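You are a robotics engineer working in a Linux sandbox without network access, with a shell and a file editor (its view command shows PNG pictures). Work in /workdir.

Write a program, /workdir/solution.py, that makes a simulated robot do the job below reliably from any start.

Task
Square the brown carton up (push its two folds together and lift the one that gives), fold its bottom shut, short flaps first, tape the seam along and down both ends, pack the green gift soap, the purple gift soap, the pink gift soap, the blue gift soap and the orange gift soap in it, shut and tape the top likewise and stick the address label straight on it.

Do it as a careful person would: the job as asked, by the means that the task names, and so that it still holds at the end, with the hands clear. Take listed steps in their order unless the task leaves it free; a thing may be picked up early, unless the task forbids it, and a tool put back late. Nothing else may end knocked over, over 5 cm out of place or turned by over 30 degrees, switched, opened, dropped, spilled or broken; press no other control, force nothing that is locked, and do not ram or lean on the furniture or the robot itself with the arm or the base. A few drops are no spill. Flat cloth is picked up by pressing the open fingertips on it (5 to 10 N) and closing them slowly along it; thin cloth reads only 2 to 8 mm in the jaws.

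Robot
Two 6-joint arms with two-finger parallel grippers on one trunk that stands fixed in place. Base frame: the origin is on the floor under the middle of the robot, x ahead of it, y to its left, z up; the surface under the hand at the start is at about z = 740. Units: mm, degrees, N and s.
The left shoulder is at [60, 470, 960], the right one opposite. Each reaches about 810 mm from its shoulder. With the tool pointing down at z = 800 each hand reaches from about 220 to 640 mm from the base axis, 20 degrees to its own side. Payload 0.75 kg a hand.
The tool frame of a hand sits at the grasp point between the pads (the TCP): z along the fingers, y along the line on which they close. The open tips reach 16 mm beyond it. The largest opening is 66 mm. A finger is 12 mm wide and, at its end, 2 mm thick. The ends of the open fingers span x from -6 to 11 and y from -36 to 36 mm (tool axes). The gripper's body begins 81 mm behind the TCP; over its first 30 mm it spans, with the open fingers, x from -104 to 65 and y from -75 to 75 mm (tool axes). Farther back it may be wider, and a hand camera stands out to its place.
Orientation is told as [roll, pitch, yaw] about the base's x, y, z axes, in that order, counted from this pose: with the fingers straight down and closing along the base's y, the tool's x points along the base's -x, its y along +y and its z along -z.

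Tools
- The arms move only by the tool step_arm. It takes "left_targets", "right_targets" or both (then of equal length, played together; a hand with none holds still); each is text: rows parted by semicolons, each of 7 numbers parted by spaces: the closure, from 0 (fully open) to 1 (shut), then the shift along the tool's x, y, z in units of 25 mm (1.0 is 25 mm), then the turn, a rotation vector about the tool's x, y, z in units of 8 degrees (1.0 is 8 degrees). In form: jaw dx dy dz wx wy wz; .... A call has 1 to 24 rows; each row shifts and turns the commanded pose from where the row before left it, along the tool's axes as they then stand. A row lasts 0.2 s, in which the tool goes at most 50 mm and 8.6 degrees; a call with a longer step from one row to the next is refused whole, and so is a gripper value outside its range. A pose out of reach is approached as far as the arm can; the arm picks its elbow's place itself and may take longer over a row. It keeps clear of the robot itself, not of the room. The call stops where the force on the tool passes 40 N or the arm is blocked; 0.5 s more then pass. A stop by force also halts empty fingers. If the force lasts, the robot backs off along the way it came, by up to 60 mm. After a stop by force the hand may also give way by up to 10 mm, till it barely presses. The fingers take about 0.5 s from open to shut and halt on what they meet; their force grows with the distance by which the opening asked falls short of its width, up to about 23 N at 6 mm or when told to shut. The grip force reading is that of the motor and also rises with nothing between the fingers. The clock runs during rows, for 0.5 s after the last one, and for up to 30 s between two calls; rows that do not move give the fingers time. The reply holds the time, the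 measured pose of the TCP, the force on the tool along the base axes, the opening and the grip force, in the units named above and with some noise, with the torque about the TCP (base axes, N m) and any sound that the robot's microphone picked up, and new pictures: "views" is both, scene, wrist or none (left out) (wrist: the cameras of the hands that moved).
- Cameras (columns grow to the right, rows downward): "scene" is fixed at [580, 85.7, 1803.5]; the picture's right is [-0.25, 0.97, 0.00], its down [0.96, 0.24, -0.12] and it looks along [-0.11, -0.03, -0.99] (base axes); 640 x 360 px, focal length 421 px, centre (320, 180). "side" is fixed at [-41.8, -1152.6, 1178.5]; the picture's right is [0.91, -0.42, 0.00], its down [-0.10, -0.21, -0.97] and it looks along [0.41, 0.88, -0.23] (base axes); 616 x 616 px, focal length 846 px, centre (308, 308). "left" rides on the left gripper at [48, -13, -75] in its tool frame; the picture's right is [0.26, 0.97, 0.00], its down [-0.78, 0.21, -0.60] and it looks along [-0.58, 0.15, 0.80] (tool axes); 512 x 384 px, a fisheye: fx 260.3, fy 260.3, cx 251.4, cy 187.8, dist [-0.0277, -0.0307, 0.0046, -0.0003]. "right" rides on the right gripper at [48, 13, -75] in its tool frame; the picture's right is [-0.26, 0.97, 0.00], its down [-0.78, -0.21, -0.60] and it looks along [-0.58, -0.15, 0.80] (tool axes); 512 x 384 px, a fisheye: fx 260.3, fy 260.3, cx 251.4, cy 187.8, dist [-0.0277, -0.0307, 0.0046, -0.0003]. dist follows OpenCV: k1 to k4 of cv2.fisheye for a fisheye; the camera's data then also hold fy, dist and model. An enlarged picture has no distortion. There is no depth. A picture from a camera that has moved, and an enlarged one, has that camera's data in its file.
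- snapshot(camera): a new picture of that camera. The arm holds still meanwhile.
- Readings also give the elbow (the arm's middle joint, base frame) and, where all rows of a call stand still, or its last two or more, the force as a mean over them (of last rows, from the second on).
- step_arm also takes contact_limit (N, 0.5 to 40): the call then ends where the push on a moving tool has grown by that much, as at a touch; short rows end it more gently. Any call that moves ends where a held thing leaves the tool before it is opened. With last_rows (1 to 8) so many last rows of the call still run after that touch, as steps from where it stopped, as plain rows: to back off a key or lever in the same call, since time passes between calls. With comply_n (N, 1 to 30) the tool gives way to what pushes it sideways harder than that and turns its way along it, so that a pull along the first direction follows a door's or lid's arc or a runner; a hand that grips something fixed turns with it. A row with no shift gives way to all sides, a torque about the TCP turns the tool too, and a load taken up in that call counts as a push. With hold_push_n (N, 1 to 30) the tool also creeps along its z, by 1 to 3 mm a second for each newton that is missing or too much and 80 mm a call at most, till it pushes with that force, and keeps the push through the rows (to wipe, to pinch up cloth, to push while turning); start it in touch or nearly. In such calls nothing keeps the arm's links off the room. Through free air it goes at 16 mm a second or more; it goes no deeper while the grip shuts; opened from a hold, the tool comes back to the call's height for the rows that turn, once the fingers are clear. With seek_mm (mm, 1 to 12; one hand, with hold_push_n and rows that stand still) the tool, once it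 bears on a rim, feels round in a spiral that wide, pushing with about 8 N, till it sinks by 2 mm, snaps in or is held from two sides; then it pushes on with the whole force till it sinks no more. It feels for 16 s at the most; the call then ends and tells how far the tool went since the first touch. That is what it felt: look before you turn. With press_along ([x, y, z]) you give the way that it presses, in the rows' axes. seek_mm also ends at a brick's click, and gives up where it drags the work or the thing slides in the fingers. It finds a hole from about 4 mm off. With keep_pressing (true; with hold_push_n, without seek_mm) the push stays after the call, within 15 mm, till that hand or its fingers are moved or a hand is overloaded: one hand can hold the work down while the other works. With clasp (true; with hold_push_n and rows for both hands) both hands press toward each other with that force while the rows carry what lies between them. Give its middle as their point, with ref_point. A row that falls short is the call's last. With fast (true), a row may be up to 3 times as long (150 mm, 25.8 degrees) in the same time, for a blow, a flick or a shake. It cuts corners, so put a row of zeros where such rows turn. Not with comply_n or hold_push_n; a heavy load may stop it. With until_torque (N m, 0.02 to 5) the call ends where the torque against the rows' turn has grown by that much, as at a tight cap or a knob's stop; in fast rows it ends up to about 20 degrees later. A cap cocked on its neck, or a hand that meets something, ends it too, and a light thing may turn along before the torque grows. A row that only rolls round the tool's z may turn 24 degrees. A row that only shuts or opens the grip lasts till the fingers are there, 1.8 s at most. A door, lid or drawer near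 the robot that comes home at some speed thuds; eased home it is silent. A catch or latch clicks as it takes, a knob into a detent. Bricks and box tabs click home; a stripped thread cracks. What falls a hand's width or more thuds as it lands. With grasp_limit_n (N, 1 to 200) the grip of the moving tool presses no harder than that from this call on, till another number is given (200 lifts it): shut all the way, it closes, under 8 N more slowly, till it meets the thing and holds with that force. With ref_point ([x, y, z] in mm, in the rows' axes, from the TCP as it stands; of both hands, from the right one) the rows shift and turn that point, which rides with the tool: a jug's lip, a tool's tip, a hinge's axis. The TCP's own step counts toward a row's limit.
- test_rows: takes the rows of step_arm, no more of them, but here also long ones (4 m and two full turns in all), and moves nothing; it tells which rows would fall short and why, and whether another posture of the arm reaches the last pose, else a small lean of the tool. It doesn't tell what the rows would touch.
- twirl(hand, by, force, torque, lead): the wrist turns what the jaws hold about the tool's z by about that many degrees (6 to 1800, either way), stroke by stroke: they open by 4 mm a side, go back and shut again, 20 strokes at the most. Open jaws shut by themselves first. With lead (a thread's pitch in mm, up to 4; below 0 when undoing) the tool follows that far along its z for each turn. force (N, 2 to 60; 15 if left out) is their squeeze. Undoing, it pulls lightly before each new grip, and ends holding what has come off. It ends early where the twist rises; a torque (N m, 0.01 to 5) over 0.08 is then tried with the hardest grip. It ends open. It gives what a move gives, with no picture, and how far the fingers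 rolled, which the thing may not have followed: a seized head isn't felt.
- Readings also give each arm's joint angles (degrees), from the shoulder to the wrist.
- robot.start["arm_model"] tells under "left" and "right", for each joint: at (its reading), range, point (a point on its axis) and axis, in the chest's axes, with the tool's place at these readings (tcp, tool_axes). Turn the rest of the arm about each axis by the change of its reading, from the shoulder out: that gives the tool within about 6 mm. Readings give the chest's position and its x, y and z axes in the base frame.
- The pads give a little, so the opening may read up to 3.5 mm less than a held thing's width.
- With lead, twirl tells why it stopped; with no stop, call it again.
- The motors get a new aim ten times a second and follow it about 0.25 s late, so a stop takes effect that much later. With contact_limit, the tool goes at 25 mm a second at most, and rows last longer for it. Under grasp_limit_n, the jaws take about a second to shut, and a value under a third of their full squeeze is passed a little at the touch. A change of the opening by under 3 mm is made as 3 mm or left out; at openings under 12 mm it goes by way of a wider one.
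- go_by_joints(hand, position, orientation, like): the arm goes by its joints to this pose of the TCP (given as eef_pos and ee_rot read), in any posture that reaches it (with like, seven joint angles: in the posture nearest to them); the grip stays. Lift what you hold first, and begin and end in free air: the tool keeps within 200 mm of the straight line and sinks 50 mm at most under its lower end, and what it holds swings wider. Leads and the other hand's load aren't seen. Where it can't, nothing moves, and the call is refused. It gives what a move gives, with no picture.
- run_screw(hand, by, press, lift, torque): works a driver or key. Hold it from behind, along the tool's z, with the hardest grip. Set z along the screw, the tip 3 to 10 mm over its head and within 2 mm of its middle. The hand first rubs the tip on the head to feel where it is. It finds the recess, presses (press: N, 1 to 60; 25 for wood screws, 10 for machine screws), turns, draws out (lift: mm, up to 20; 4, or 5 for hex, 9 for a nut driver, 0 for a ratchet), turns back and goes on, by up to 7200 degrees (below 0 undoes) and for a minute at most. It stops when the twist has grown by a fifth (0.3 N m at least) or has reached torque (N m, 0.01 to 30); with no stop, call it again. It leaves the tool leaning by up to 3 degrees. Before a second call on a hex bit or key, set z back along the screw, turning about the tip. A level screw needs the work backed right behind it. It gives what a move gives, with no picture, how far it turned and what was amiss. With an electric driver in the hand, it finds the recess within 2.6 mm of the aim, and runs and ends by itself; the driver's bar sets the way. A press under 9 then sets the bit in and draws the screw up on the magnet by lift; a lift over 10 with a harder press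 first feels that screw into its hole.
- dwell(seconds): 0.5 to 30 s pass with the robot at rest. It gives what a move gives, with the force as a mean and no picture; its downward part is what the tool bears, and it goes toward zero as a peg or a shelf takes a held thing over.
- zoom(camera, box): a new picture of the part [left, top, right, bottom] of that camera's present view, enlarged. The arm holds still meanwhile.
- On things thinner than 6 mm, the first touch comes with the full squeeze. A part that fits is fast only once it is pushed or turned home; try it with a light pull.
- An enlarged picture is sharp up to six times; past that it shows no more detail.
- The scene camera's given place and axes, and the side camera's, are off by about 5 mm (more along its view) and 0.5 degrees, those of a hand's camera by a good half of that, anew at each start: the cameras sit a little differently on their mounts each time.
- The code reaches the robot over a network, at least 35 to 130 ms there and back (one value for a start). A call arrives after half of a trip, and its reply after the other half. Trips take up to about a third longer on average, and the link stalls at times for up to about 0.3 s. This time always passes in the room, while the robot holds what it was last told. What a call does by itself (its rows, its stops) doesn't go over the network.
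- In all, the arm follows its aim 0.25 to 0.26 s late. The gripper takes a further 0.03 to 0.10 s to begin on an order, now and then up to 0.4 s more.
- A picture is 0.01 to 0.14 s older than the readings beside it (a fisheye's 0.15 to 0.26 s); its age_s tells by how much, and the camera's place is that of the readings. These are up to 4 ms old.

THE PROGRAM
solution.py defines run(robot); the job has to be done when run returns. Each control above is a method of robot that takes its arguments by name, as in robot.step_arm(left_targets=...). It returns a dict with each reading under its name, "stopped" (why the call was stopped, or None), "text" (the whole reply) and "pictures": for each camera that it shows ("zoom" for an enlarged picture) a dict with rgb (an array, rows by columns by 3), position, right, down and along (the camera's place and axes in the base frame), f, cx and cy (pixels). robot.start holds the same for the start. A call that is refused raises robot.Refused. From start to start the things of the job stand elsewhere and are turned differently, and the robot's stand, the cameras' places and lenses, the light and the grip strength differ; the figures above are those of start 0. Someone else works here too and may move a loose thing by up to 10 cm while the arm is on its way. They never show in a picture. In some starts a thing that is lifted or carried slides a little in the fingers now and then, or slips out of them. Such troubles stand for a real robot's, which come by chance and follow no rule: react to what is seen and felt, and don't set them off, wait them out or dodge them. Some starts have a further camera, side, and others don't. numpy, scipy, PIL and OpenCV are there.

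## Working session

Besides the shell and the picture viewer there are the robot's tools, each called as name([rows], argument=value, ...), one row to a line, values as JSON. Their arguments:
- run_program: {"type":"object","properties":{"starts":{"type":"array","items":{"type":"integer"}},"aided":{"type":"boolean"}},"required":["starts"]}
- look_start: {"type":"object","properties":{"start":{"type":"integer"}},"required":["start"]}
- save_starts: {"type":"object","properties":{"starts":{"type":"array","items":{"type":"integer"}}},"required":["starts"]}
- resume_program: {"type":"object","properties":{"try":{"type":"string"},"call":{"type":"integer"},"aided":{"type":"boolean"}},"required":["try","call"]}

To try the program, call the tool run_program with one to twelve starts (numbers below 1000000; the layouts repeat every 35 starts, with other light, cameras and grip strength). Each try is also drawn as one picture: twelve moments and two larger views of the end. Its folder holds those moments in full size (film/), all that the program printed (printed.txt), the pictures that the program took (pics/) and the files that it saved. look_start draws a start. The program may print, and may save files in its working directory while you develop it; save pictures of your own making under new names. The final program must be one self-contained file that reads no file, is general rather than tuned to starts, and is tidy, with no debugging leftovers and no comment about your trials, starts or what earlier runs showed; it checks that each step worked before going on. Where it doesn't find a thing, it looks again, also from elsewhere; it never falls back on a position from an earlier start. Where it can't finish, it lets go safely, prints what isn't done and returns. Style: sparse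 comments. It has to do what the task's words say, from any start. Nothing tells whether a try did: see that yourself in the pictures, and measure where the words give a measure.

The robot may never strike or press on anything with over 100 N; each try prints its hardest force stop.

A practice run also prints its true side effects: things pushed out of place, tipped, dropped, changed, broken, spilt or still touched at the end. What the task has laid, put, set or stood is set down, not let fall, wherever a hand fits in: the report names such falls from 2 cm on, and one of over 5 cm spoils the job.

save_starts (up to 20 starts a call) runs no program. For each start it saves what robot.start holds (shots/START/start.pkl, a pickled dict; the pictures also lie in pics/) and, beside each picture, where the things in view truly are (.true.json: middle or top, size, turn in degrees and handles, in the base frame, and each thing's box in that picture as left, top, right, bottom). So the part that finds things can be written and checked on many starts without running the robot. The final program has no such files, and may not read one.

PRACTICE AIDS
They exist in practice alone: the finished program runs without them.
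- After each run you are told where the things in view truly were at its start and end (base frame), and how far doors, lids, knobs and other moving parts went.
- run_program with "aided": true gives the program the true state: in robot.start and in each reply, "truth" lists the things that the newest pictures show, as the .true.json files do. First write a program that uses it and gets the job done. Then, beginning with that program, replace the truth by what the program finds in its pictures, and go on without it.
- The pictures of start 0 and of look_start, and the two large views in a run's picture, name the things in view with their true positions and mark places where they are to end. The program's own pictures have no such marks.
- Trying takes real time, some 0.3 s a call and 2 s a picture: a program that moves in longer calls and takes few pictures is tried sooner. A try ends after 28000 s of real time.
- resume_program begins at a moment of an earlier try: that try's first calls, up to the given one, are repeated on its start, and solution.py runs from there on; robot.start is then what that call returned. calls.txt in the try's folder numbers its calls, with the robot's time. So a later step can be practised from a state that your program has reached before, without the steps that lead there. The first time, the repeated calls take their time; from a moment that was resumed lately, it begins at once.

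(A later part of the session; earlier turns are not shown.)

```bash
cd /workdir && cat f/g_job.py
```

```text
# ----------------------------------------------------------------------------------------- the job

TRIES = 4


class Job:
    def __init__(self, robot):
        self.rig = Rig(robot)
        self.eye = Eye(self.rig)
        self.left, self.right = self.rig.arms
        self.carton = self.ledge = self.pinch = None
        self.inside_without = {}

    def steps(self):
        return [("find the things", self.survey), ("square the carton", self.square),
                ("stand it bottom up", self.stand_up), ("fold the bottom's short flaps", self.fold_short_flaps),
                ("fold the bottom's long flaps", self.fold_long_flaps), ("tape the bottom", self.tape),
                ("turn the carton over", self.turn_over), ("move it to the soaps", lambda: self.drag(self.packing_place, 90)),
                ("break its flaps in", self.break_in),
                *((f"pack the {colour} soap", lambda colour=colour: self.pack(colour)) for colour in WRAPPERS),
                ("spread its flaps", self.spread),
                ("move it back", lambda: self.drag(self.taping_place, self.taping_angle)), ("fold the top", self.fold_top),
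                ("tape the top", self.tape), ("stick the label on", self.stick_label)]

    def attempt(self, step):
        """After trouble: let go, see how the carton has been left, and try again."""
        for failures in range(TRIES):
            try:
                if failures and self.carton:
                    self.look(*self.possible_states(), corner=12, flaps=28)
                return step()
            except Trouble:
                for arm in self.rig.arms:
                    arm.let_go()
                if failures == TRIES - 1:
                    raise

    def possible_states(self):
        box = self.carton
        if box.stance == LYING:
            return [box, *(Carton(LYING, box.top, box.angle, corner) for corner in (2, 25, 50, 75, 95)),
                    Carton(ON_FLAPS, self.taping_place, self.taping_angle)]
        rolled = [Carton(stance, self.turning_place, 90) for stance in (ON_END, STANDING) if stance != box.stance]
        return [box, *rolled, *(box.folded(short, short, left, right) for short, left, right in (
            (0, 0, 0), (50, 0, -25), (90, 0, 0), (85, 50, -25), (85, 52, 52), (90, 90, 90)))]

    def look(self, *expected, corner=0, flaps=0):
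        """Find the carton in one of the expected states, from which its corner and flaps may differ that far."""
        def fits(edges):
            for guess in expected:
                moved = guess.fitted(edges, 130, 35)[0]
                for start, shift, part in ((guess, 20, 1), (guess, 8, .25), (moved, 8, 1)):
                    carton, score = start.fitted(edges, shift, shift / 2, part * corner, part * np.array(flaps))
                    yield score * np.interp(norm(carton.top - guess.top), (15, 45), (1, .82)), carton

        def finder(picture):
            score, carton = max(fits(Edges(picture, expected[0].middle)), key=lambda fit: fit[0])
            return carton if score > .23 else None

        expected = expected or [self.carton]
        self.rig.carton = expected[0]
        self.rig.tuck()
        self.carton = self.rig.carton = self.eye.find("the carton", finder, expected[0].middle, 480)
        return self.carton

    def survey(self):
        for arm in self.rig.arms:
            drawn_in = arm.q + vec(0, -12, 12, 0, 0, 0)
            arm.jump(drawn_in, drawn_in)
        self.rig.tuck()
        self.eye.survey()
        self.label = self.find_label(vec(390, -420, LABEL_TOP), 200)
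        self.soaps = self.find_soaps()
        self.right_bound = self.label.at(80, 198)[1]
        self.left_bound = self.soap_corners()[:, 1].min()
        self.look(Carton(LYING, (420, (self.right_bound + self.left_bound) / 2 + 60), 0, 2))
        self.edge, self.rig.card = find_bounds(self.eye.overview(), self.carton)
        self.gun_home = self.find_gun()
        ahead, beside_gun = max(self.edge + 102, 385), self.right_bound + 215
        before_card = np.clip(self.rig.card.middle[0] - 220, max(self.edge + 102, 366), ahead)
        self.taping_place = vec(before_card, max(self.right_bound + 137, .7 * self.right_bound + 83, -105), TABLE)
        self.taping_angle = bearing(self.taping_place - self.right.shoulder)
        self.turning_place = vec(ahead, max(beside_gun, min(35, self.left_bound - 205)), TABLE)
        self.packing_place = vec(ahead, min(max(beside_gun, 35), self.left_bound - 98), TABLE)

    def soap_corners(self):
        return np.array([soap.at(a, b) for soap in self.soaps.values() for a in (-39, 39) for b in (-25, 25)])

    def find_label(self, near, span, angle=0):
        return self.eye.find("the label", lambda picture: find_label(picture, near, span, angle), near, 2 * span + 170)

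    def find_gun(self):
        near = self.label.at(50, 120, -40)
        return self.eye.find("the tape gun", lambda picture: find_gun(picture, near), near, 380)

    def find_soaps(self):
        """All the soaps, by the colours of their wrappers."""
        def finder(picture):
            soaps = find_soaps(picture, near, 310)
            return len(soaps) == len(WRAPPERS) and (soaps, picture)

        near = vec(490, 350, SOAP_TOP)
        soaps, picture = self.eye.find("one of the soaps", finder, near, 620)
        likenesses = np.array([likeness(picture, soap) for soap in soaps])
        if likenesses.max(axis=1).min() < .1:
            picture = self.eye.from_hand(np.mean([soap.middle for soap in soaps], axis=0))
            likenesses += [likeness(picture, soap) for soap in soaps]
        _, order = linear_sum_assignment(-likenesses.T)
        return {colour: soaps[index] for colour, index in zip(WRAPPERS, order)}

    # ------------------------------------------------------------------------------------ squaring

    def square(self):
        if self.carton.corner > 72:
            return
        for _ in range(3):
            flat, goal = self.carton, self.squaring_place()
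            if flat.corner > 20 or max(norm(flat.at(u, 0, 0) - goal.at(u, 0, 0)) for u in (-260, 110)) < 7:
                break
            self.slide(flat, goal)
            self.look(goal)
        self.pin()
        flat = self.look()
        self.lift_fold(flat)
        self.unpin(flat)
        if self.look(Carton(LYING, flat.top, flat.angle, 88), flat, corner=20).corner < 72:
            raise Trouble("the carton is not square")

    def squaring_place(self):
        """As clear as may be of the card, the robot's deck, the tape board and the soaps."""
        def crowding(flat):
            along, across = ((soaps - flat.top) @ axis for axis in (flat.u, flat.n))
            beyond = card.ahead(flat.corners).max()
            gaps = (-.3 * (beyond + 3), -2 * (beyond - 9),
                    flat.at(-22, -121, 0)[0] - max(330, self.edge + 16),
                    flat.at(-271, -91, 0)[1] - self.right_bound - 24,
                    along[np.abs(across) < 150].min(initial=160) / 2 - 80)
            return -np.minimum(gaps, 0).sum()

        card, soaps = self.rig.card, self.soap_corners()
        return min((Carton(LYING, (x, self.right_bound + y), angle, 2) for angle in (0, card.angle / 2, card.angle)
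                    for x in np.arange(max(470, self.edge + 140), 415, -2) for y in (300, 295, 305, 310)), key=crowding)

    def slide(self, flat, goal):
        """Move the flat carton with a fingertip of each hand pressed on it; one end may lie up on a board."""
        def pose(arm, part):
            along = 85 if arm is self.left else -225
            at = flat.at(along, across, 12) * (1 - part) + goal.at(along, across, 12) * part
            return To(at, aim(bearing(at - arm.shoulder), 77), 1)

        across = np.clip(390 - flat.top[0], -35, 35)
        for arm in self.rig.arms:
            arm.approach(pose(arm, 0).by(UP * 12), pose(arm, 1), back=UP * 100)
        self.rig.move({arm: [pose(arm, 0).pushing(-6 * UP)] for arm in self.rig.arms}, speed=20)
        for part in np.linspace(0, 1, 6):
            self.rig.move({arm: [pose(arm, part).by(UP * max(arm.at[2] - TABLE - 15, 0))] for arm in self.rig.arms}, speed=40)
        for _ in range(2):
            self.rig.move({arm: [To(arm.goal.at + level(pose(arm, 1).at - arm.at, 0)), To()] for arm in self.rig.arms})
        self.rig.move({arm: [To(arm.at + UP * 8, push=ZERO), To(arm.at + UP * 110)] for arm in self.rig.arms}, speed=70)

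    def pin(self):
        """Hold the lowest wall down by the narrow ledge of its flap that the flap above leaves bare.

        The hand leans back as far as the robot's deck allows, or the rising flaps would meet it.
        """
        flat, arm, ledge = self.carton, self.left, self.ledge
        force = 2 * flat.n - 13 * UP

        def pose(across, z, rot):
            return To(level(flat.at(-22, across, 0), z), rot, 1)

        rots = [aim(flat.angle + azimuth, dip, 90) for dip in range(41, 55) for azimuth in (6, 12, 18)]
        rots = [rot for rot in rots if norm(arm.wrist(pose(-117, TABLE, rot))) < REACH] or rots
        arm.travel(*(pose(across, TABLE + up, aim(flat.angle + 8, 46, 90)) for across, up in ((-115, 150), (-125, 0))))
        behind, pinning = (arm.first_allowed(pose(across, TABLE + 3, rot).pushing(push) for rot in rots).rot
                           for across, push in ((-126, ZERO), (-117, force)))
        if ledge is None:
            arm.go(pose(-100, TABLE + 23, pinning))
            ledge = arm.feel(22) - 8
            arm.shift(UP * 12, speed=40)
        arm.go(pose(-126, ledge + 18, behind), speed=60)
        arm.go(pose(-125, ledge + 3, behind), speed=20)
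        arm.move(pose(-116, ledge + 3, pinning), pose(-113, ledge - 1.5, pinning), speed=15, spin=10)
        arm.press(force)
        if not -2.4 < arm.at[2] - ledge < 3:
            raise Trouble("the finger missed the ledge")
        arm.busy, self.ledge = True, ledge

    def lift_fold(self, flat):
        """Hook a finger under the far fold and take it over, well past upright, as it springs back."""
        arm, other = self.right, self.left
        arm.tip = vec(0, -33, 16)
        off_tape_roll = np.interp((self.gun_home.at(*HUB) - flat.at(-351, -91, 0))[0], (50, 95), (62, 88))

        def pose(along, up, dip=60):
            azimuth = flat.angle + np.interp(up, (25, 90), (off_tape_roll, 88))
            return To(flat.at(along, -91, up), frame(aim(azimuth, dip)[:, 2], UP), 0)

        def over(angle):
            radius, dip = np.interp(angle, (85, 120), (146, 130)), np.interp(angle, (90, 135), (60, 46))
            return pose(-110 - radius * cos(angle), 2 + radius * sin(angle), dip)

        arm.approach(pose(-271, 18), over(90), over(140), back=UP * 120)
        for along in (-271, -279, -264):
            arm.go(pose(along, 18), speed=30)
            height = arm.feel(26) - TABLE + 1.5
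            if height < 9:
                break
            arm.move(pose(along, 22), speed=30)
        else:
            raise Trouble("there is no bare table beside the carton")
        arm.go(pose(along, height + 4), pose(along, height), speed=15)
        arm.move(pose(-255, height), To(push=3 * flat.u), speed=15)
        pinning, pinned, angles = other.force[2], other.at[2], np.linspace(12, 138, 10)
        for angle in angles:
            arm.move(over(angle - 7), over(angle), speed=40)
            if other.force[2] < pinning - 10 or abs(other.at[2] - pinned) > 2.6:
                arm.move(*(over(back).pushing(ZERO) for back in angles[angles <= angle][::-1]))
                raise Trouble("the carton is caught or has slipped from under the finger")
        self.rig.wait(12)
        arm.move(*(over(angle).pushing(ZERO) for angle in np.arange(128, 75, -10)), speed=70)
        arm.shift(UP * 70 - flat.u * 20)
        arm.empty()

    def unpin(self, flat):
        """The flap's edge may have wedged itself between the fingertips."""
        arm = self.left
        arm.shift(UP * 7, speed=40)
        arm.grip(.78)
        arm.shift(UP * 10 - flat.n * 5, UP * 35 - flat.n * 5, UP * 70 - flat.n * 25)
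        arm.busy = False

    def stand_up(self):
        """Take the lying carton by its upper flap and stand it at the taping place, bottom up."""
        tube, arm = self.carton, self.left
        if tube.stance != LYING:
            return
        goal = Carton(ON_FLAPS, self.taping_place, self.taping_angle)
        arm.tip = ZERO
        grip = To(level(tube.middle, TABLE + 152) + tube.u * 55 - tube.n * 98, aim(tube.angle - 22, 0, 90), 0)
        carried = [tube.tumbled(tube.middle + (goal.top - tube.middle) * t ** 2,
                                rot_z((goal.angle - tube.angle) * t ** 2) @ turn(tube.u, 90 * t), 24)(grip).shut()
                   for t in np.linspace(0, 1, 13)]
        back = -grip.rot[:, 2]
        arm.approach(grip.by(back * 50 + UP * 26), grip, *carried, back=UP * 60)
        arm.go(grip.by(back * 28 + UP * 22), grip.by(back * 12 + UP * 4), grip, speed=50)
        arm.grip(1, rows=5)
        if not 1 < arm.gap < 8:
            raise Trouble("the flap is not in the jaws")
        arm.load = .09
        arm.go(*carried)
        arm.move(carried[-1].by(-UP * 24), speed=20)
        arm.empty()
        arm.grip(.4)
        arm.shift(UP * 75)
        self.look(goal, corner=12, flaps=6)

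    # ------------------------------------------------------------------------- folding the bottom

    def fold_short_flaps(self):
        """Both at once, so that the light carton stays put, and far past level, as they spring back."""
        self.put_back()
        box = self.carton
        across = max(20, (norm((box.top - self.right.shoulder)[:2]) - 500) / 3)

        def pose(arm, angle, off=3):
            inward, length = arm.side * box.u, np.interp(angle, (40, 100, 150), (52, 44, 40))
            at = box.at(-arm.side * 111, across, -6) + flap_point(inward, angle, length, off)
            if arm is self.right:
                slant = tan(15) * box.n + tan(np.interp(angle, (0, 80, 150), (3, 8, 0))) * inward
            else:
                slant = tan(10) * box.n + tan(np.interp(angle, (0, 90, 150), (25, 20, 2))) * inward
            return To(at, frame(slant - UP, box.u), 1)

        angles = np.linspace(0, 150, 11)
        for arm in self.rig.arms:
            arm.approach(pose(arm, 0, 30), pose(arm, 60), pose(arm, 150), back=UP * 55 - box.u * arm.side * 20)
        self.rig.follow({arm: [pose(arm, angle) for angle in angles] for arm in self.rig.arms})
        self.rig.wait(6)
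        self.rig.move({arm: [pose(arm, angle).pushing(ZERO) for angle in (140, 120, 100, 80, 60)]
                       + [pose(arm, 60).by(UP * 80 - box.u * arm.side * 15)] for arm in self.rig.arms})
        if self.look(box.folded(90, 90, 0, 0), corner=6, flaps=(40, 40, 8, 8)).flaps[:2].min() < 50:
            raise Trouble("a short flap stands up")

    def on_long_flap(self, arm, angle, along=20, off=3):
        box, length = self.carton, np.interp(angle, (30, 85), (58, 48))
        at = box.at(along, -arm.side * SHORT, -2) + flap_point(arm.side * box.n, angle, length, off)
        return To(at, aim(box.angle + (30 if arm is self.right else 225), 38), 1)

    def fold_long_flaps(self):
        self.put_back()
        box, pose = self.carton, self.on_long_flap
        for arm in self.rig.arms:
            arm.approach(pose(arm, 0, off=25), pose(arm, 85), back=UP * 70 - arm.side * (box.n + box.u) * 20)
        self.rig.follow({arm: [pose(arm, angle) for angle in np.linspace(-5, 85, 9)[1:]] for arm in self.rig.arms})
        self.leave_long_flaps()

    def leave_long_flaps(self):
        """After a while, so that they take a set."""
        box, pose = self.carton, self.on_long_flap
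        self.rig.wait(5)
        self.rig.move({arm: [pose(arm, angle).pushing(ZERO) for angle in (80, 60, 40)]
                       + [pose(arm, 40).by(UP * 55 - arm.side * (box.n + box.u) * 25)] for arm in self.rig.arms})
        outcomes = [box.folded(85, 85, *long) for long in ((52, 52), (52, -12), (-12, 52))]
        if self.look(*outcomes, flaps=(0, 0, 25, 25)).flaps[2:].min() < 35:
            raise Trouble("a long flap stands up")

    def brace(self):
        """Where the left hand holds the shut carton, beside the seam."""
        return To(self.carton.at(10, 58, 0), aim(self.carton.angle + 215, 48), 1)

    # -------------------------------------------------------------------------------------- taping

    def tape(self):
        """What one strip has left bare gets another strip over it."""
        ends = set()
        for _ in range(3):
            self.put_back()
            lying = self.find_gun()
            self.hold_shut()
            gun = self.take_gun(lying)
            try:
                self.run_tape(gun, ends)
            finally:
                self.put_gun(gun)
            box = self.look(self.carton.folded(90, 90, 90, 90))
            if len(ends) == 2 and taped_part(self.eye.close_up(box.top, 300), box) > .93:
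                return
        raise Trouble("the tape does not cover the seam and its ends")

    def hold_shut(self):
        box, arm = self.carton, self.left

        def pose(up):
            return To(box.at(92, 0, up), aim(box.angle - 90, 48), 0)

        arm.approach(pose(70), pose(0), back=UP * 20)
        self.rig.follow({arm: [pose(up) for up in (45, 30, 15, 5)]}, tries=2)
        arm.hold_down(pose(0), 18)
        arm.busy = True
        if arm.at[2] > box.top[2] + 14:
            raise Trouble("the flaps do not go down")

    def take_gun(self, gun):
        """A light grip lets the gun's head sink until its handle bears on the hand; then the grip tightens."""
        arm = self.right
        arm.tip = ZERO
        off_feeder = np.interp((gun.at(44, 0) - self.label.at(44, 0))[1], (99, 111, 117), (16, 4, 1))
        grip = To(gun.at(42, 0, -6), turn(heading(gun.angle), -off_feeder) @ aim(gun.angle, 72, 180), .4)
        arm.approach(grip.by(UP * 70), grip, back=UP * 70)
        seen = refined(self.eye.glance(arm), gun, HANDLE, 12, 3)
        if not seen:
            raise Trouble("the gun's handle is not under the hand")
        grip, gun = gun.carrying(grip, seen), seen
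        arm.go(grip.by(UP * 43), speed=50)
        arm.lower(grip.by(UP * 3))
        arm.go(grip, speed=25)
        arm.grip(1, rows=8, grasp_limit_n=12)
        if not 15 < arm.gap < 34:
            raise Trouble("the gun's handle is not in the jaws")
        arm.load = .4
        arm.move(*(To(gun.at(226 - 184 * cos(angle), 0, 184 * sin(angle) - 6)) for angle in (12, 24, 36)), speed=60)
        arm.shift(UP * 15, speed=60)
        arm.grip(1, rows=5, grasp_limit_n=200)
        arm.shift(UP * 80)
        if not 15 < arm.gap < 27:
            raise Trouble("the gun slipped")
        arm.busy = True
        return Gun(arm, self.eye, self.carton)

    def run_tape(self, gun, ends):
        """Up one end, along the seam and down the other end; `ends` gathers those that have taken the tape."""
        box, other, brace = self.carton, self.left, self.brace()
        gun.bring()
        laid, cuts = gun.stroke(FIRST_END, -46, -2, 0 if FIRST_END in ends else 2), gun.cuts
        gun.over_first_edge()
        if not gun.stroke(SEAM, -91, 30, 3):
            raise Trouble("the tape does not stick to the flaps")
        if laid and gun.cuts == cuts:
            ends.add(FIRST_END)
        other.move(To(push=ZERO), To(box.at(105, 20, 45)), To(jaw=1))
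        other.glide([other.posture(brace.by(box.u * 40 + box.n * 12 + UP * 45), brace)])
        other.go(brace.by(UP * 20))
        other.hold_down(brace, 19)
        cuts, laid = gun.cuts, gun.stroke(SEAM, 30, 103, 2)
        gun.over_last_edge()
        whole = laid and gun.cuts == cuts
        if gun.stroke(LAST_END, -16, -60, 0 if LAST_END in ends else 2) and whole:
            ends.add(LAST_END)
        gun.cut()

    def put_gun(self, gun):
        arm, other, home = self.right, self.left, self.gun_home

        def pose(angle):
            return To(home.at(220 - 182 * cos(angle), 9, 184 * sin(angle) - 7), aim(home.angle, 72, 180))

        if arm.gap < 15:
            raise Trouble("the gun slipped")
        other.shift(UP * 40, UP * 60)
        other.busy = False
        self.rig.tuck(other)
        for _ in range(TRIES):
            with suppress(Trouble):
                gun.leave()
                break
        arm.tip = ZERO
        gun.carry(pose(0).by(UP * 220), pose(0))
        arm.go(pose(31).by(UP * 25))
        arm.move(pose(31), pose(27), speed=30)
        arm.grip(1, grasp_limit_n=9)
        arm.load = .2
        arm.move(*map(pose, (21, 14, 7, 0)), speed=30)
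        arm.load = 0
        arm.grip(.45, rows=4, grasp_limit_n=200)
        arm.shift(UP * 30 - arm.rot[:, 2] * 60, UP * 80)
        arm.empty()
        arm.busy = False
```

```bash
cd /workdir && cat f/h_job.py f/i_run.py
```

```text
    # ----------------------------------------------------------------------------- turning it over

    def turn_over(self):
        if self.carton.stance == ON_FLAPS:
            self.clasp(Carton(ON_END, self.turning_place + vec(0, 30, 0), 90), self.carton.middle - self.carton.u * 15, 0)
        if self.carton.stance == ON_END:
            self.clasp(Carton(STANDING, self.turning_place, 90), self.carton.middle - self.carton.u * 24, 90)

    def put_back(self):
        """A carton that has strayed from the taping place is out of the gun's reach."""
        goal = self.carton.moved(self.taping_place, self.taping_angle)
        if not self.carton.is_near(goal):
            self.clasp(goal, self.carton.at(0, 0, -24), 0)

    def clasp(self, goal, middle, roll):
        """Carry the carton between the right hand's open tips and the left hand's shut ones; they can roll it, too."""
        box = self.carton
        tumble, dip, lift = (0, 63, 3) if goal.stance == box.stance else (90, 13, 22)

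        def pose(arm, part, gap=None, back=0):
            swing = (goal.angle - box.angle) * part
            at = middle - arm.side * box.n * (78 + back)
            way = To(at, turn(box.n, roll) @ aim(box.angle, dip), 0)
            if gap is not None:
                way = box.tumbled(box.top + (goal.top - box.top) * part, rot_z(swing) @ turn(box.n, -tumble * part), gap)(way)
            if arm is self.right:
                return way
            square = box.angle + swing + 180
            return To(way.at, aim(square + np.clip(wrap(bearing(way.at - arm.shoulder) - square), -25, 25), dip), 1)

        def carry(arm):
            steps = [(0, None)] + [(part, lift) for part in np.linspace(0, 1, 13)] + [(1, -1)]
            return [pose(arm, part, gap).pushing(7 * arm.side * heading(box.angle + (goal.angle - box.angle) * part))
                    for part, gap in steps]

        for arm in self.rig.arms:
            arm.approach(pose(arm, 0, back=30), *carry(arm), back=UP * 90)
        self.rig.move({arm: [pose(arm, 0, back=10)] for arm in self.rig.arms})
        self.rig.trim(*self.rig.arms)
        self.rig.move({arm: carry(arm)[:1] for arm in self.rig.arms}, speed=25)
        self.rig.move({arm: carry(arm)[1:] for arm in self.rig.arms}, speed=55, spin=20)
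        self.rig.move({arm: [pose(arm, 1, -1, 3).pushing(ZERO), pose(arm, 1, 5, 22)] for arm in self.rig.arms}, speed=40)
        self.rig.move({arm: [pose(arm, 1, 110, 40)] for arm in self.rig.arms})
        self.look(goal, corner=4, flaps=8)

    def drag(self, place, angle):
        """Slide the open carton by its near short flap."""
        box, arm = self.carton, self.left
        goal = box.moved(place, angle)
        if box.is_near(goal):
            return
        arm.tip = ZERO
        way = [To(box.at(LONG, 0, 36) * (1 - t) + goal.at(LONG, 0, 36) * t,
                  aim(box.angle + (goal.angle - box.angle) * t + 180, 80)) for t in np.linspace(0, 1, 7)]
        arm.approach(way[0].by(UP * 75).shut(.35), *way, back=UP * 20)
        arm.go(way[0])
        arm.grip(1, rows=4, grasp_limit_n=200)
        if not 1 < arm.gap < 8:
            raise Trouble("the flap is not in the jaws")
        arm.move(*way[1:], speed=50, spin=15)
        self.rig.follow({arm: way[-1:]}, tolerance=2.5)
        arm.move(To(jaw=.35, push=ZERO), To(), To())
        arm.shift(UP * 80)
        arm.empty()
        self.look(goal)

    def break_in(self):
        """The long flaps are too stiff at first to be folded without shifting the carton."""
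        self.splay((62, -20, 10), (58, 30, 30), SPLAYED)

    def spread(self):
        """Long flaps that stand upright would catch on the short ones."""
        left, right = self.carton.flaps[2:]
        if max(left, right) > -12:
            self.splay((50, 22), (47 if right > -12 else 32, 27), (-19, -27))

    def splay(self, left, right, outcome):
        """Take each long flap in a hand and bend it outward through these angles."""
        box = self.carton
        angles = {arm: (-now if abs(now) > 12 else 7, *later)
                  for arm, now, later in zip(self.rig.arms, box.flaps[2:], (left, right))}

        def pose(arm, stage, length=44):
            swing = turn(box.u, -arm.side * np.interp(stage, range(len(left) + 1), angles[arm]))
            return To(box.at(42 + arm.side * 33, -arm.side * SHORT, -2) + swing @ UP * length, swing @ aim(box.angle - 90, 88))

        def bend(first, last):
            self.rig.move({arm: [pose(arm, stage) for stage in np.linspace(first, last, 9)[1:]]
                           for arm in self.rig.arms}, spin=20)

        for arm in self.rig.arms:
            arm.tip = ZERO
            arm.approach(pose(arm, 0, 115).shut(.3), *(pose(arm, stage / 2) for stage in range(5)), back=UP * 20)
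        self.rig.move({arm: [pose(arm, 0)] for arm in self.rig.arms})
        self.rig.trim(*self.rig.arms)
        self.rig.move({arm: [To(jaw=1)] * 4 for arm in self.rig.arms}, grasp_limit_n=200)
        if not all(1 < arm.gap < 8 for arm in self.rig.arms):
            raise Trouble("a flap is not in the jaws")
        for stage in range(1, len(left) + 1):
            bend(stage - 1, stage)
            self.rig.wait(2 if stage < len(left) else .5)
        self.rig.move({arm: [To(jaw=.45)] * 3 + [pose(arm, len(left), 115)] for arm in self.rig.arms})
        for arm in self.rig.arms:
            arm.shift(UP * 40)
            arm.empty()
        self.look(box.folded(*box.flaps[:2], *outcome), flaps=5)

    # ------------------------------------------------------------------------------------- packing

    def pack(self, colour):
        """After a slip the soap may lie lower, beside its board, or in the carton already."""
        self.rig.tuck()
        box, depth = self.carton, 7 if colour in self.inside_without else 2
        inside = self.eye.close_up(box.top, 300).colours(grid(box.at(0, 0, -50), box.angle, 60, 95, 3))
        inside = np.log(cv2.blur(inside, (3, 3)) + 10)
        change = norm(inside - self.inside_without.setdefault(colour, inside), axis=2)
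        try:
            self.find_soap(colour)
        except Trouble:
            if np.mean(change > .4) < .05:
                raise
        else:
            self.put_soap(colour, depth)
        del self.soaps[colour]

    def put_soap(self, colour, depth):
        box, arm = self.carton, self.left
        along, lean, rise = SLOTS[colour]

        def above(z, dip=75):
            return To(level(box.at(along, -22, 0), z), turn(box.n, lean) @ aim(box.angle + 180, dip))

        way = [above(955, 60), above(892, 73), above(830 + rise)]
        grip, dip = self.take_soap(colour, depth, way)
        try:
            arm.move(grip.by(UP * 45).shut(), grip.by(UP * 175).shut(), way[0], speed=150)
            self.rig.trim(arm)
            arm.move(*way[1:])
            with suppress(Trouble):
                arm.lower(above(753 + rise + 29 * cos(lean) + 25 * sin(abs(lean)) + 39 * sin(75 - dip)))
            if arm.at[2] > box.top[2] + 8:
                raise Trouble(f"the {colour} soap does not go into the carton")
        except Trouble:
            if 43 < arm.gap < 55:
                arm.move(To(level(arm.at, 955)), grip.by(UP * 175).shut(), grip.by(UP * 30).shut())
            raise
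        if not 43 < arm.gap < 55:
            raise Trouble(f"the {colour} soap slipped")
        arm.grip(.11)
        arm.load = 0
        arm.move(To(arm.goal.at - arm.rot[:, 2] * 20), *way[1::-1])
        arm.empty()
        self.look(box.folded(0, 0, *SPLAYED), flaps=8)

    def take_soap(self, colour, depth, way):
        arm, soap = self.left, self.soaps[colour]
        arm.tip = ZERO
        grip, dip = self.soap_grip(soap, depth, way)
        arm.approach(grip.by(UP * 62), grip, grip.by(UP * 175), *way, back=UP * 53)
        seen = refined(self.eye.glance(arm), soap, SOAP, 14, 12)
        if not seen:
            raise Trouble(f"the {colour} soap is not under the hand")
        grip = soap.carrying(grip, seen)
        arm.go(grip.by(UP * 24), speed=60)
        arm.lower(grip)
        arm.grip(1, rows=6, grasp_limit_n=16)
        if not 48 < arm.gap < 55:
            raise Trouble(f"the {colour} soap is not well in the jaws")
        arm.load = .11
        return grip, dip

    def find_soap(self, colour):
        """The soap on the table that lies nearest to where this one was seen last."""
        def finder(picture):
            others = [soap.middle for name, soap in self.soaps.items() if name != colour]
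            soaps = [soap for soap in find_soaps(picture, near, 270) if not self.carton.roof(soap.middle[None], -8).any()
                     and all(norm(soap.middle - other) > 12 for other in others)]
            return min(soaps, key=lambda soap: norm(soap.middle - near), default=None)

        near = self.soaps[colour].middle
        self.soaps[colour] = self.eye.find(f"the {colour} soap", finder, near, 320)

    def soap_grip(self, soap, depth, way):
        """The most upright grip across the soap that the arm can reach and carry on from."""
        def pose(azimuth, dip, side):
            return To(soap.at(0, 0, -depth), aim(azimuth, dip) @ turn(vec(1, 0, 0), side), 0)

        def cost(choice):
            grip = pose(*choice)
            outline = grip.at + HAND_OUTLINE @ grip.rot.T
            return (10 * max(norm(arm.wrist(grip)) - REACH, 0) + 60 * any(outline[:, 2] < self.carton.roof(outline, 6))
                    - choice[1] + 2 * abs(choice[2]) + 15 * grip.rot[1, 2])

        arm = self.left
        for choice in sorted(product((soap.angle, soap.angle + 180), (75, 68, 62, 56), (0, 8, -8, 15, -15, 22, -22)),
                             key=cost):
            grip = pose(*choice)
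            if any(least > 8 for least, _ in arm.postures([grip.by(UP * 115), grip, grip.by(UP * 175), *way])):
                return grip, choice[1]
        raise Trouble("a soap is out of reach")

    # ---------------------------------------------------------------------------- folding the top

    def fold_top(self):
        """The soaps stop the short flaps at level, so they have to be held until a long flap is over them."""
        begun = self.carton.flaps[2] > 35 and self.carton.flaps[:2].min() > 45
        if not begun:
            self.spread()
            self.drag(self.taping_place, self.taping_angle)
        box, left, right, pose = self.carton, self.left, self.right, self.on_long_flap
        if not begun:
            self.hold_short_flaps()
            left.approach(pose(left, -32, 50, 22), pose(left, 85, 50), back=UP * 70)
            self.rig.follow({left: [pose(left, angle, 50) for angle in np.linspace(-30, 72, 8)]})
            right.shift(right.rot[:, 2] * -40, UP * 110 - box.n * 40)
            right.empty()
        else:
            left.approach(pose(left, 20, 50, 18), pose(left, 85, 50), back=UP * 70)
            self.rig.follow({left: [pose(left, 40, 50), pose(left, 56, 50)]})
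        self.rig.follow({left: [pose(left, 72, 50), pose(left, 86, 50)]})
        left.move(self.brace().by(UP * 3).pushing(-3 * UP), speed=60)
        left.hold_down(self.brace(), 16)
        right.approach(pose(right, -32, off=22), pose(right, 85), back=UP * 70 - box.u * 20)
        self.rig.follow({right: [pose(right, angle) for angle in np.linspace(-30, 86, 9)]})
        self.leave_long_flaps()

    def hold_short_flaps(self):
        """Each hand folds one in; then the right hand's open fingers wedge between the two."""
        box, left, right = self.carton, self.left, self.right

        def pose(arm, angle):
            length = np.interp(angle, (40, 100), (48, 56 if arm is right else 38))
            at = (box.at(-arm.side * LONG, -10, -6)
                  + flap_point(arm.side * box.u, max(angle, 0), length, np.interp(angle, (-20, 0, 90), (25, 8, 2))))
            if arm is left:
                return To(at, aim(box.angle - 90, 47), 1)
            return To(at, frame(tan(15) * box.n - UP, box.u), 0)

        right.tip = vec(0, -33, 16)
        for arm in self.rig.arms:
            arm.approach(pose(arm, -20), pose(arm, 50), pose(arm, 100), back=UP * 80)
        self.rig.follow({arm: [pose(arm, angle) for angle in np.linspace(0, 100, 7)] for arm in self.rig.arms})
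        self.rig.follow({right: [To(box.at(along, -10, -18)) for along in (-44, -34)]}, tolerance=3)
        right.move(To(box.at(-34, -10, -26), push=-14 * UP))
        left.shift(box.u * 55 + UP * 55, box.n * 30 + UP * 60)

    # ----------------------------------------------------------------------------------- labelling

    def stick_label(self):
        untouched = self.pinch is None
        if untouched or not self.label_at(self.label_place()):
            if untouched or self.label_at(self.label, 120):
                self.put_back()
                self.take_label()
            self.lay_label()
        self.press_label()

    def label_place(self, up=1):
        return Thing(self.carton.at(0, LABEL_ACROSS, up), self.carton.angle - 90)

    def label_at(self, place, span=35):
        return find_label(self.eye.close_up(place.middle, 2 * span + 170), place.middle, span, place.angle)

    def take_label(self):
        """Pinch the corner that juts out over the feeder, and peel the label off."""
        label, arm = self.find_label(self.label.middle, 120), self.right
        arm.empty()
        arm.tip = ZERO
        grips = [To(label.at(*LABEL_GRIP, 2), frame(aim(label.angle + azimuth, 16)[:, 2], UP), .65)
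                 for azimuth in range(75, 100, 5)]
        starts = [grip.by(-50 * grip.rot[:, 2]) for grip in grips]
        arm.travel(starts[1].by(UP * 130), starts[1], grips[1])
        start = arm.first_allowed(starts)
        grip = start.by(50 * start.rot[:, 2])
        arm.go(start)
        arm.go(grip, speed=40)
        arm.grip(1, rows=5, grasp_limit_n=200)
        self.label, self.pinch = label, grip.shut()
        arm.held = np.array([(label.at(a, b) - grip.at) @ grip.rot for a in (-57, 57) for b in (-38, 38)])
        arm.shift(UP * 20, UP * 50 - heading(label.angle) * 10, speed=30)
        arm.shift(UP * 100)

    def lay_label(self):
        """Lay it beside the seam, far end first, and hold that end down while the jaws let go."""
        box, arm, other, above = self.carton, self.right, self.left, self.label_place(47)
        arm.tip = ZERO
        hover = self.label.carrying(self.pinch, above)
        hover = hover._replace(rot=turn(box.n, -10) @ hover.rot)
        pin = To(box.at(-25, LABEL_ACROSS, 0), aim(bearing(box.top - other.shoulder) - 4, 46), 1)
        other.travel(pin.by(UP * 100 + box.n * 120), pin)
        arm.approach(hover, hover.by(-UP * 35), back=UP * 95)
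        held = refined(self.eye.close_up(box.top, 300), above, drooping_label(hover.at[2]), 20, 15)
        if not held:
            raise Trouble("the label is not in the jaws")
        laid = held.carrying(arm.pose(arm.q), self.label_place(12))
        arm.go(laid.by(UP * 20), laid, speed=30)
        other.go(pin.by(UP * 30))
        other.move(pin.pushing(-8 * UP), speed=30)
        arm.grip(.85)
        arm.move(arm.first_allowed(To(laid.at - 36 * box.n, turn(box.u, dip) @ laid.rot) for dip in (12, 18, 24)), speed=25)
        arm.grip(1)
        other.shift(UP * 40, UP * 50 + box.n * 110)
        arm.shift(UP * 110)
        self.look()
        if not self.label_at(self.label_place()):
            raise Trouble("the label has not stayed on the carton")

    def press_label(self):
        box, arm, place = self.carton, self.right, self.label_place()
        arm.empty()
        label = self.find_label(place.middle, 35, place.angle)
        dabs = [To(label.at(along, across), aim(box.angle, 72), 1) for along, across in (
            (0, 0), (0, 26), (-44, 26), (-44, 0), (-44, -24), (0, -24), (44, -24), (44, 0), (44, 26))]
        arm.approach(dabs[0].by(UP * 15), *dabs, back=UP * 90)
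        for dab in dabs:
            arm.move(dab.by(UP * 10), dab.pushing(-7 * UP), To(), dab.by(UP * 10).pushing(ZERO), speed=50)
        arm.shift(UP * 90)
        self.look()
        if abs(self.find_label(label.middle, 35, label.angle).angle - self.label_place().angle) > 8:
            raise Trouble("the label is askew")


def flap_point(inward, angle, length, off):
    """From a flap's hinge to a point `off` outside its face, when it is folded in by `angle`."""
    return length * (inward * sin(angle) + UP * cos(angle)) + off * (UP * sin(angle) - inward * cos(angle))


SPLAYED = (-4, -29)
SLOTS = dict(zip(WRAPPERS, ((-52, -20, 0), (52, 20, 0), (0, 0, 0), (-50, -18, 30), (50, 18, 30))))
LABEL_GRIP, LABEL_ACROSS = (-49, -24), -32


def run(robot):
    job = Job(robot)
    steps = job.steps()
    for index, (_, step) in enumerate(steps):
        try:
            job.attempt(step)
        except Trouble as trouble:
            with suppress(Trouble):
                job.rig.tuck()
            print(f"Stopped, as {trouble}. Not done:", "; ".join(name for name, _ in steps[index:]))
            return
    print("The carton is packed, taped and labelled.")
```

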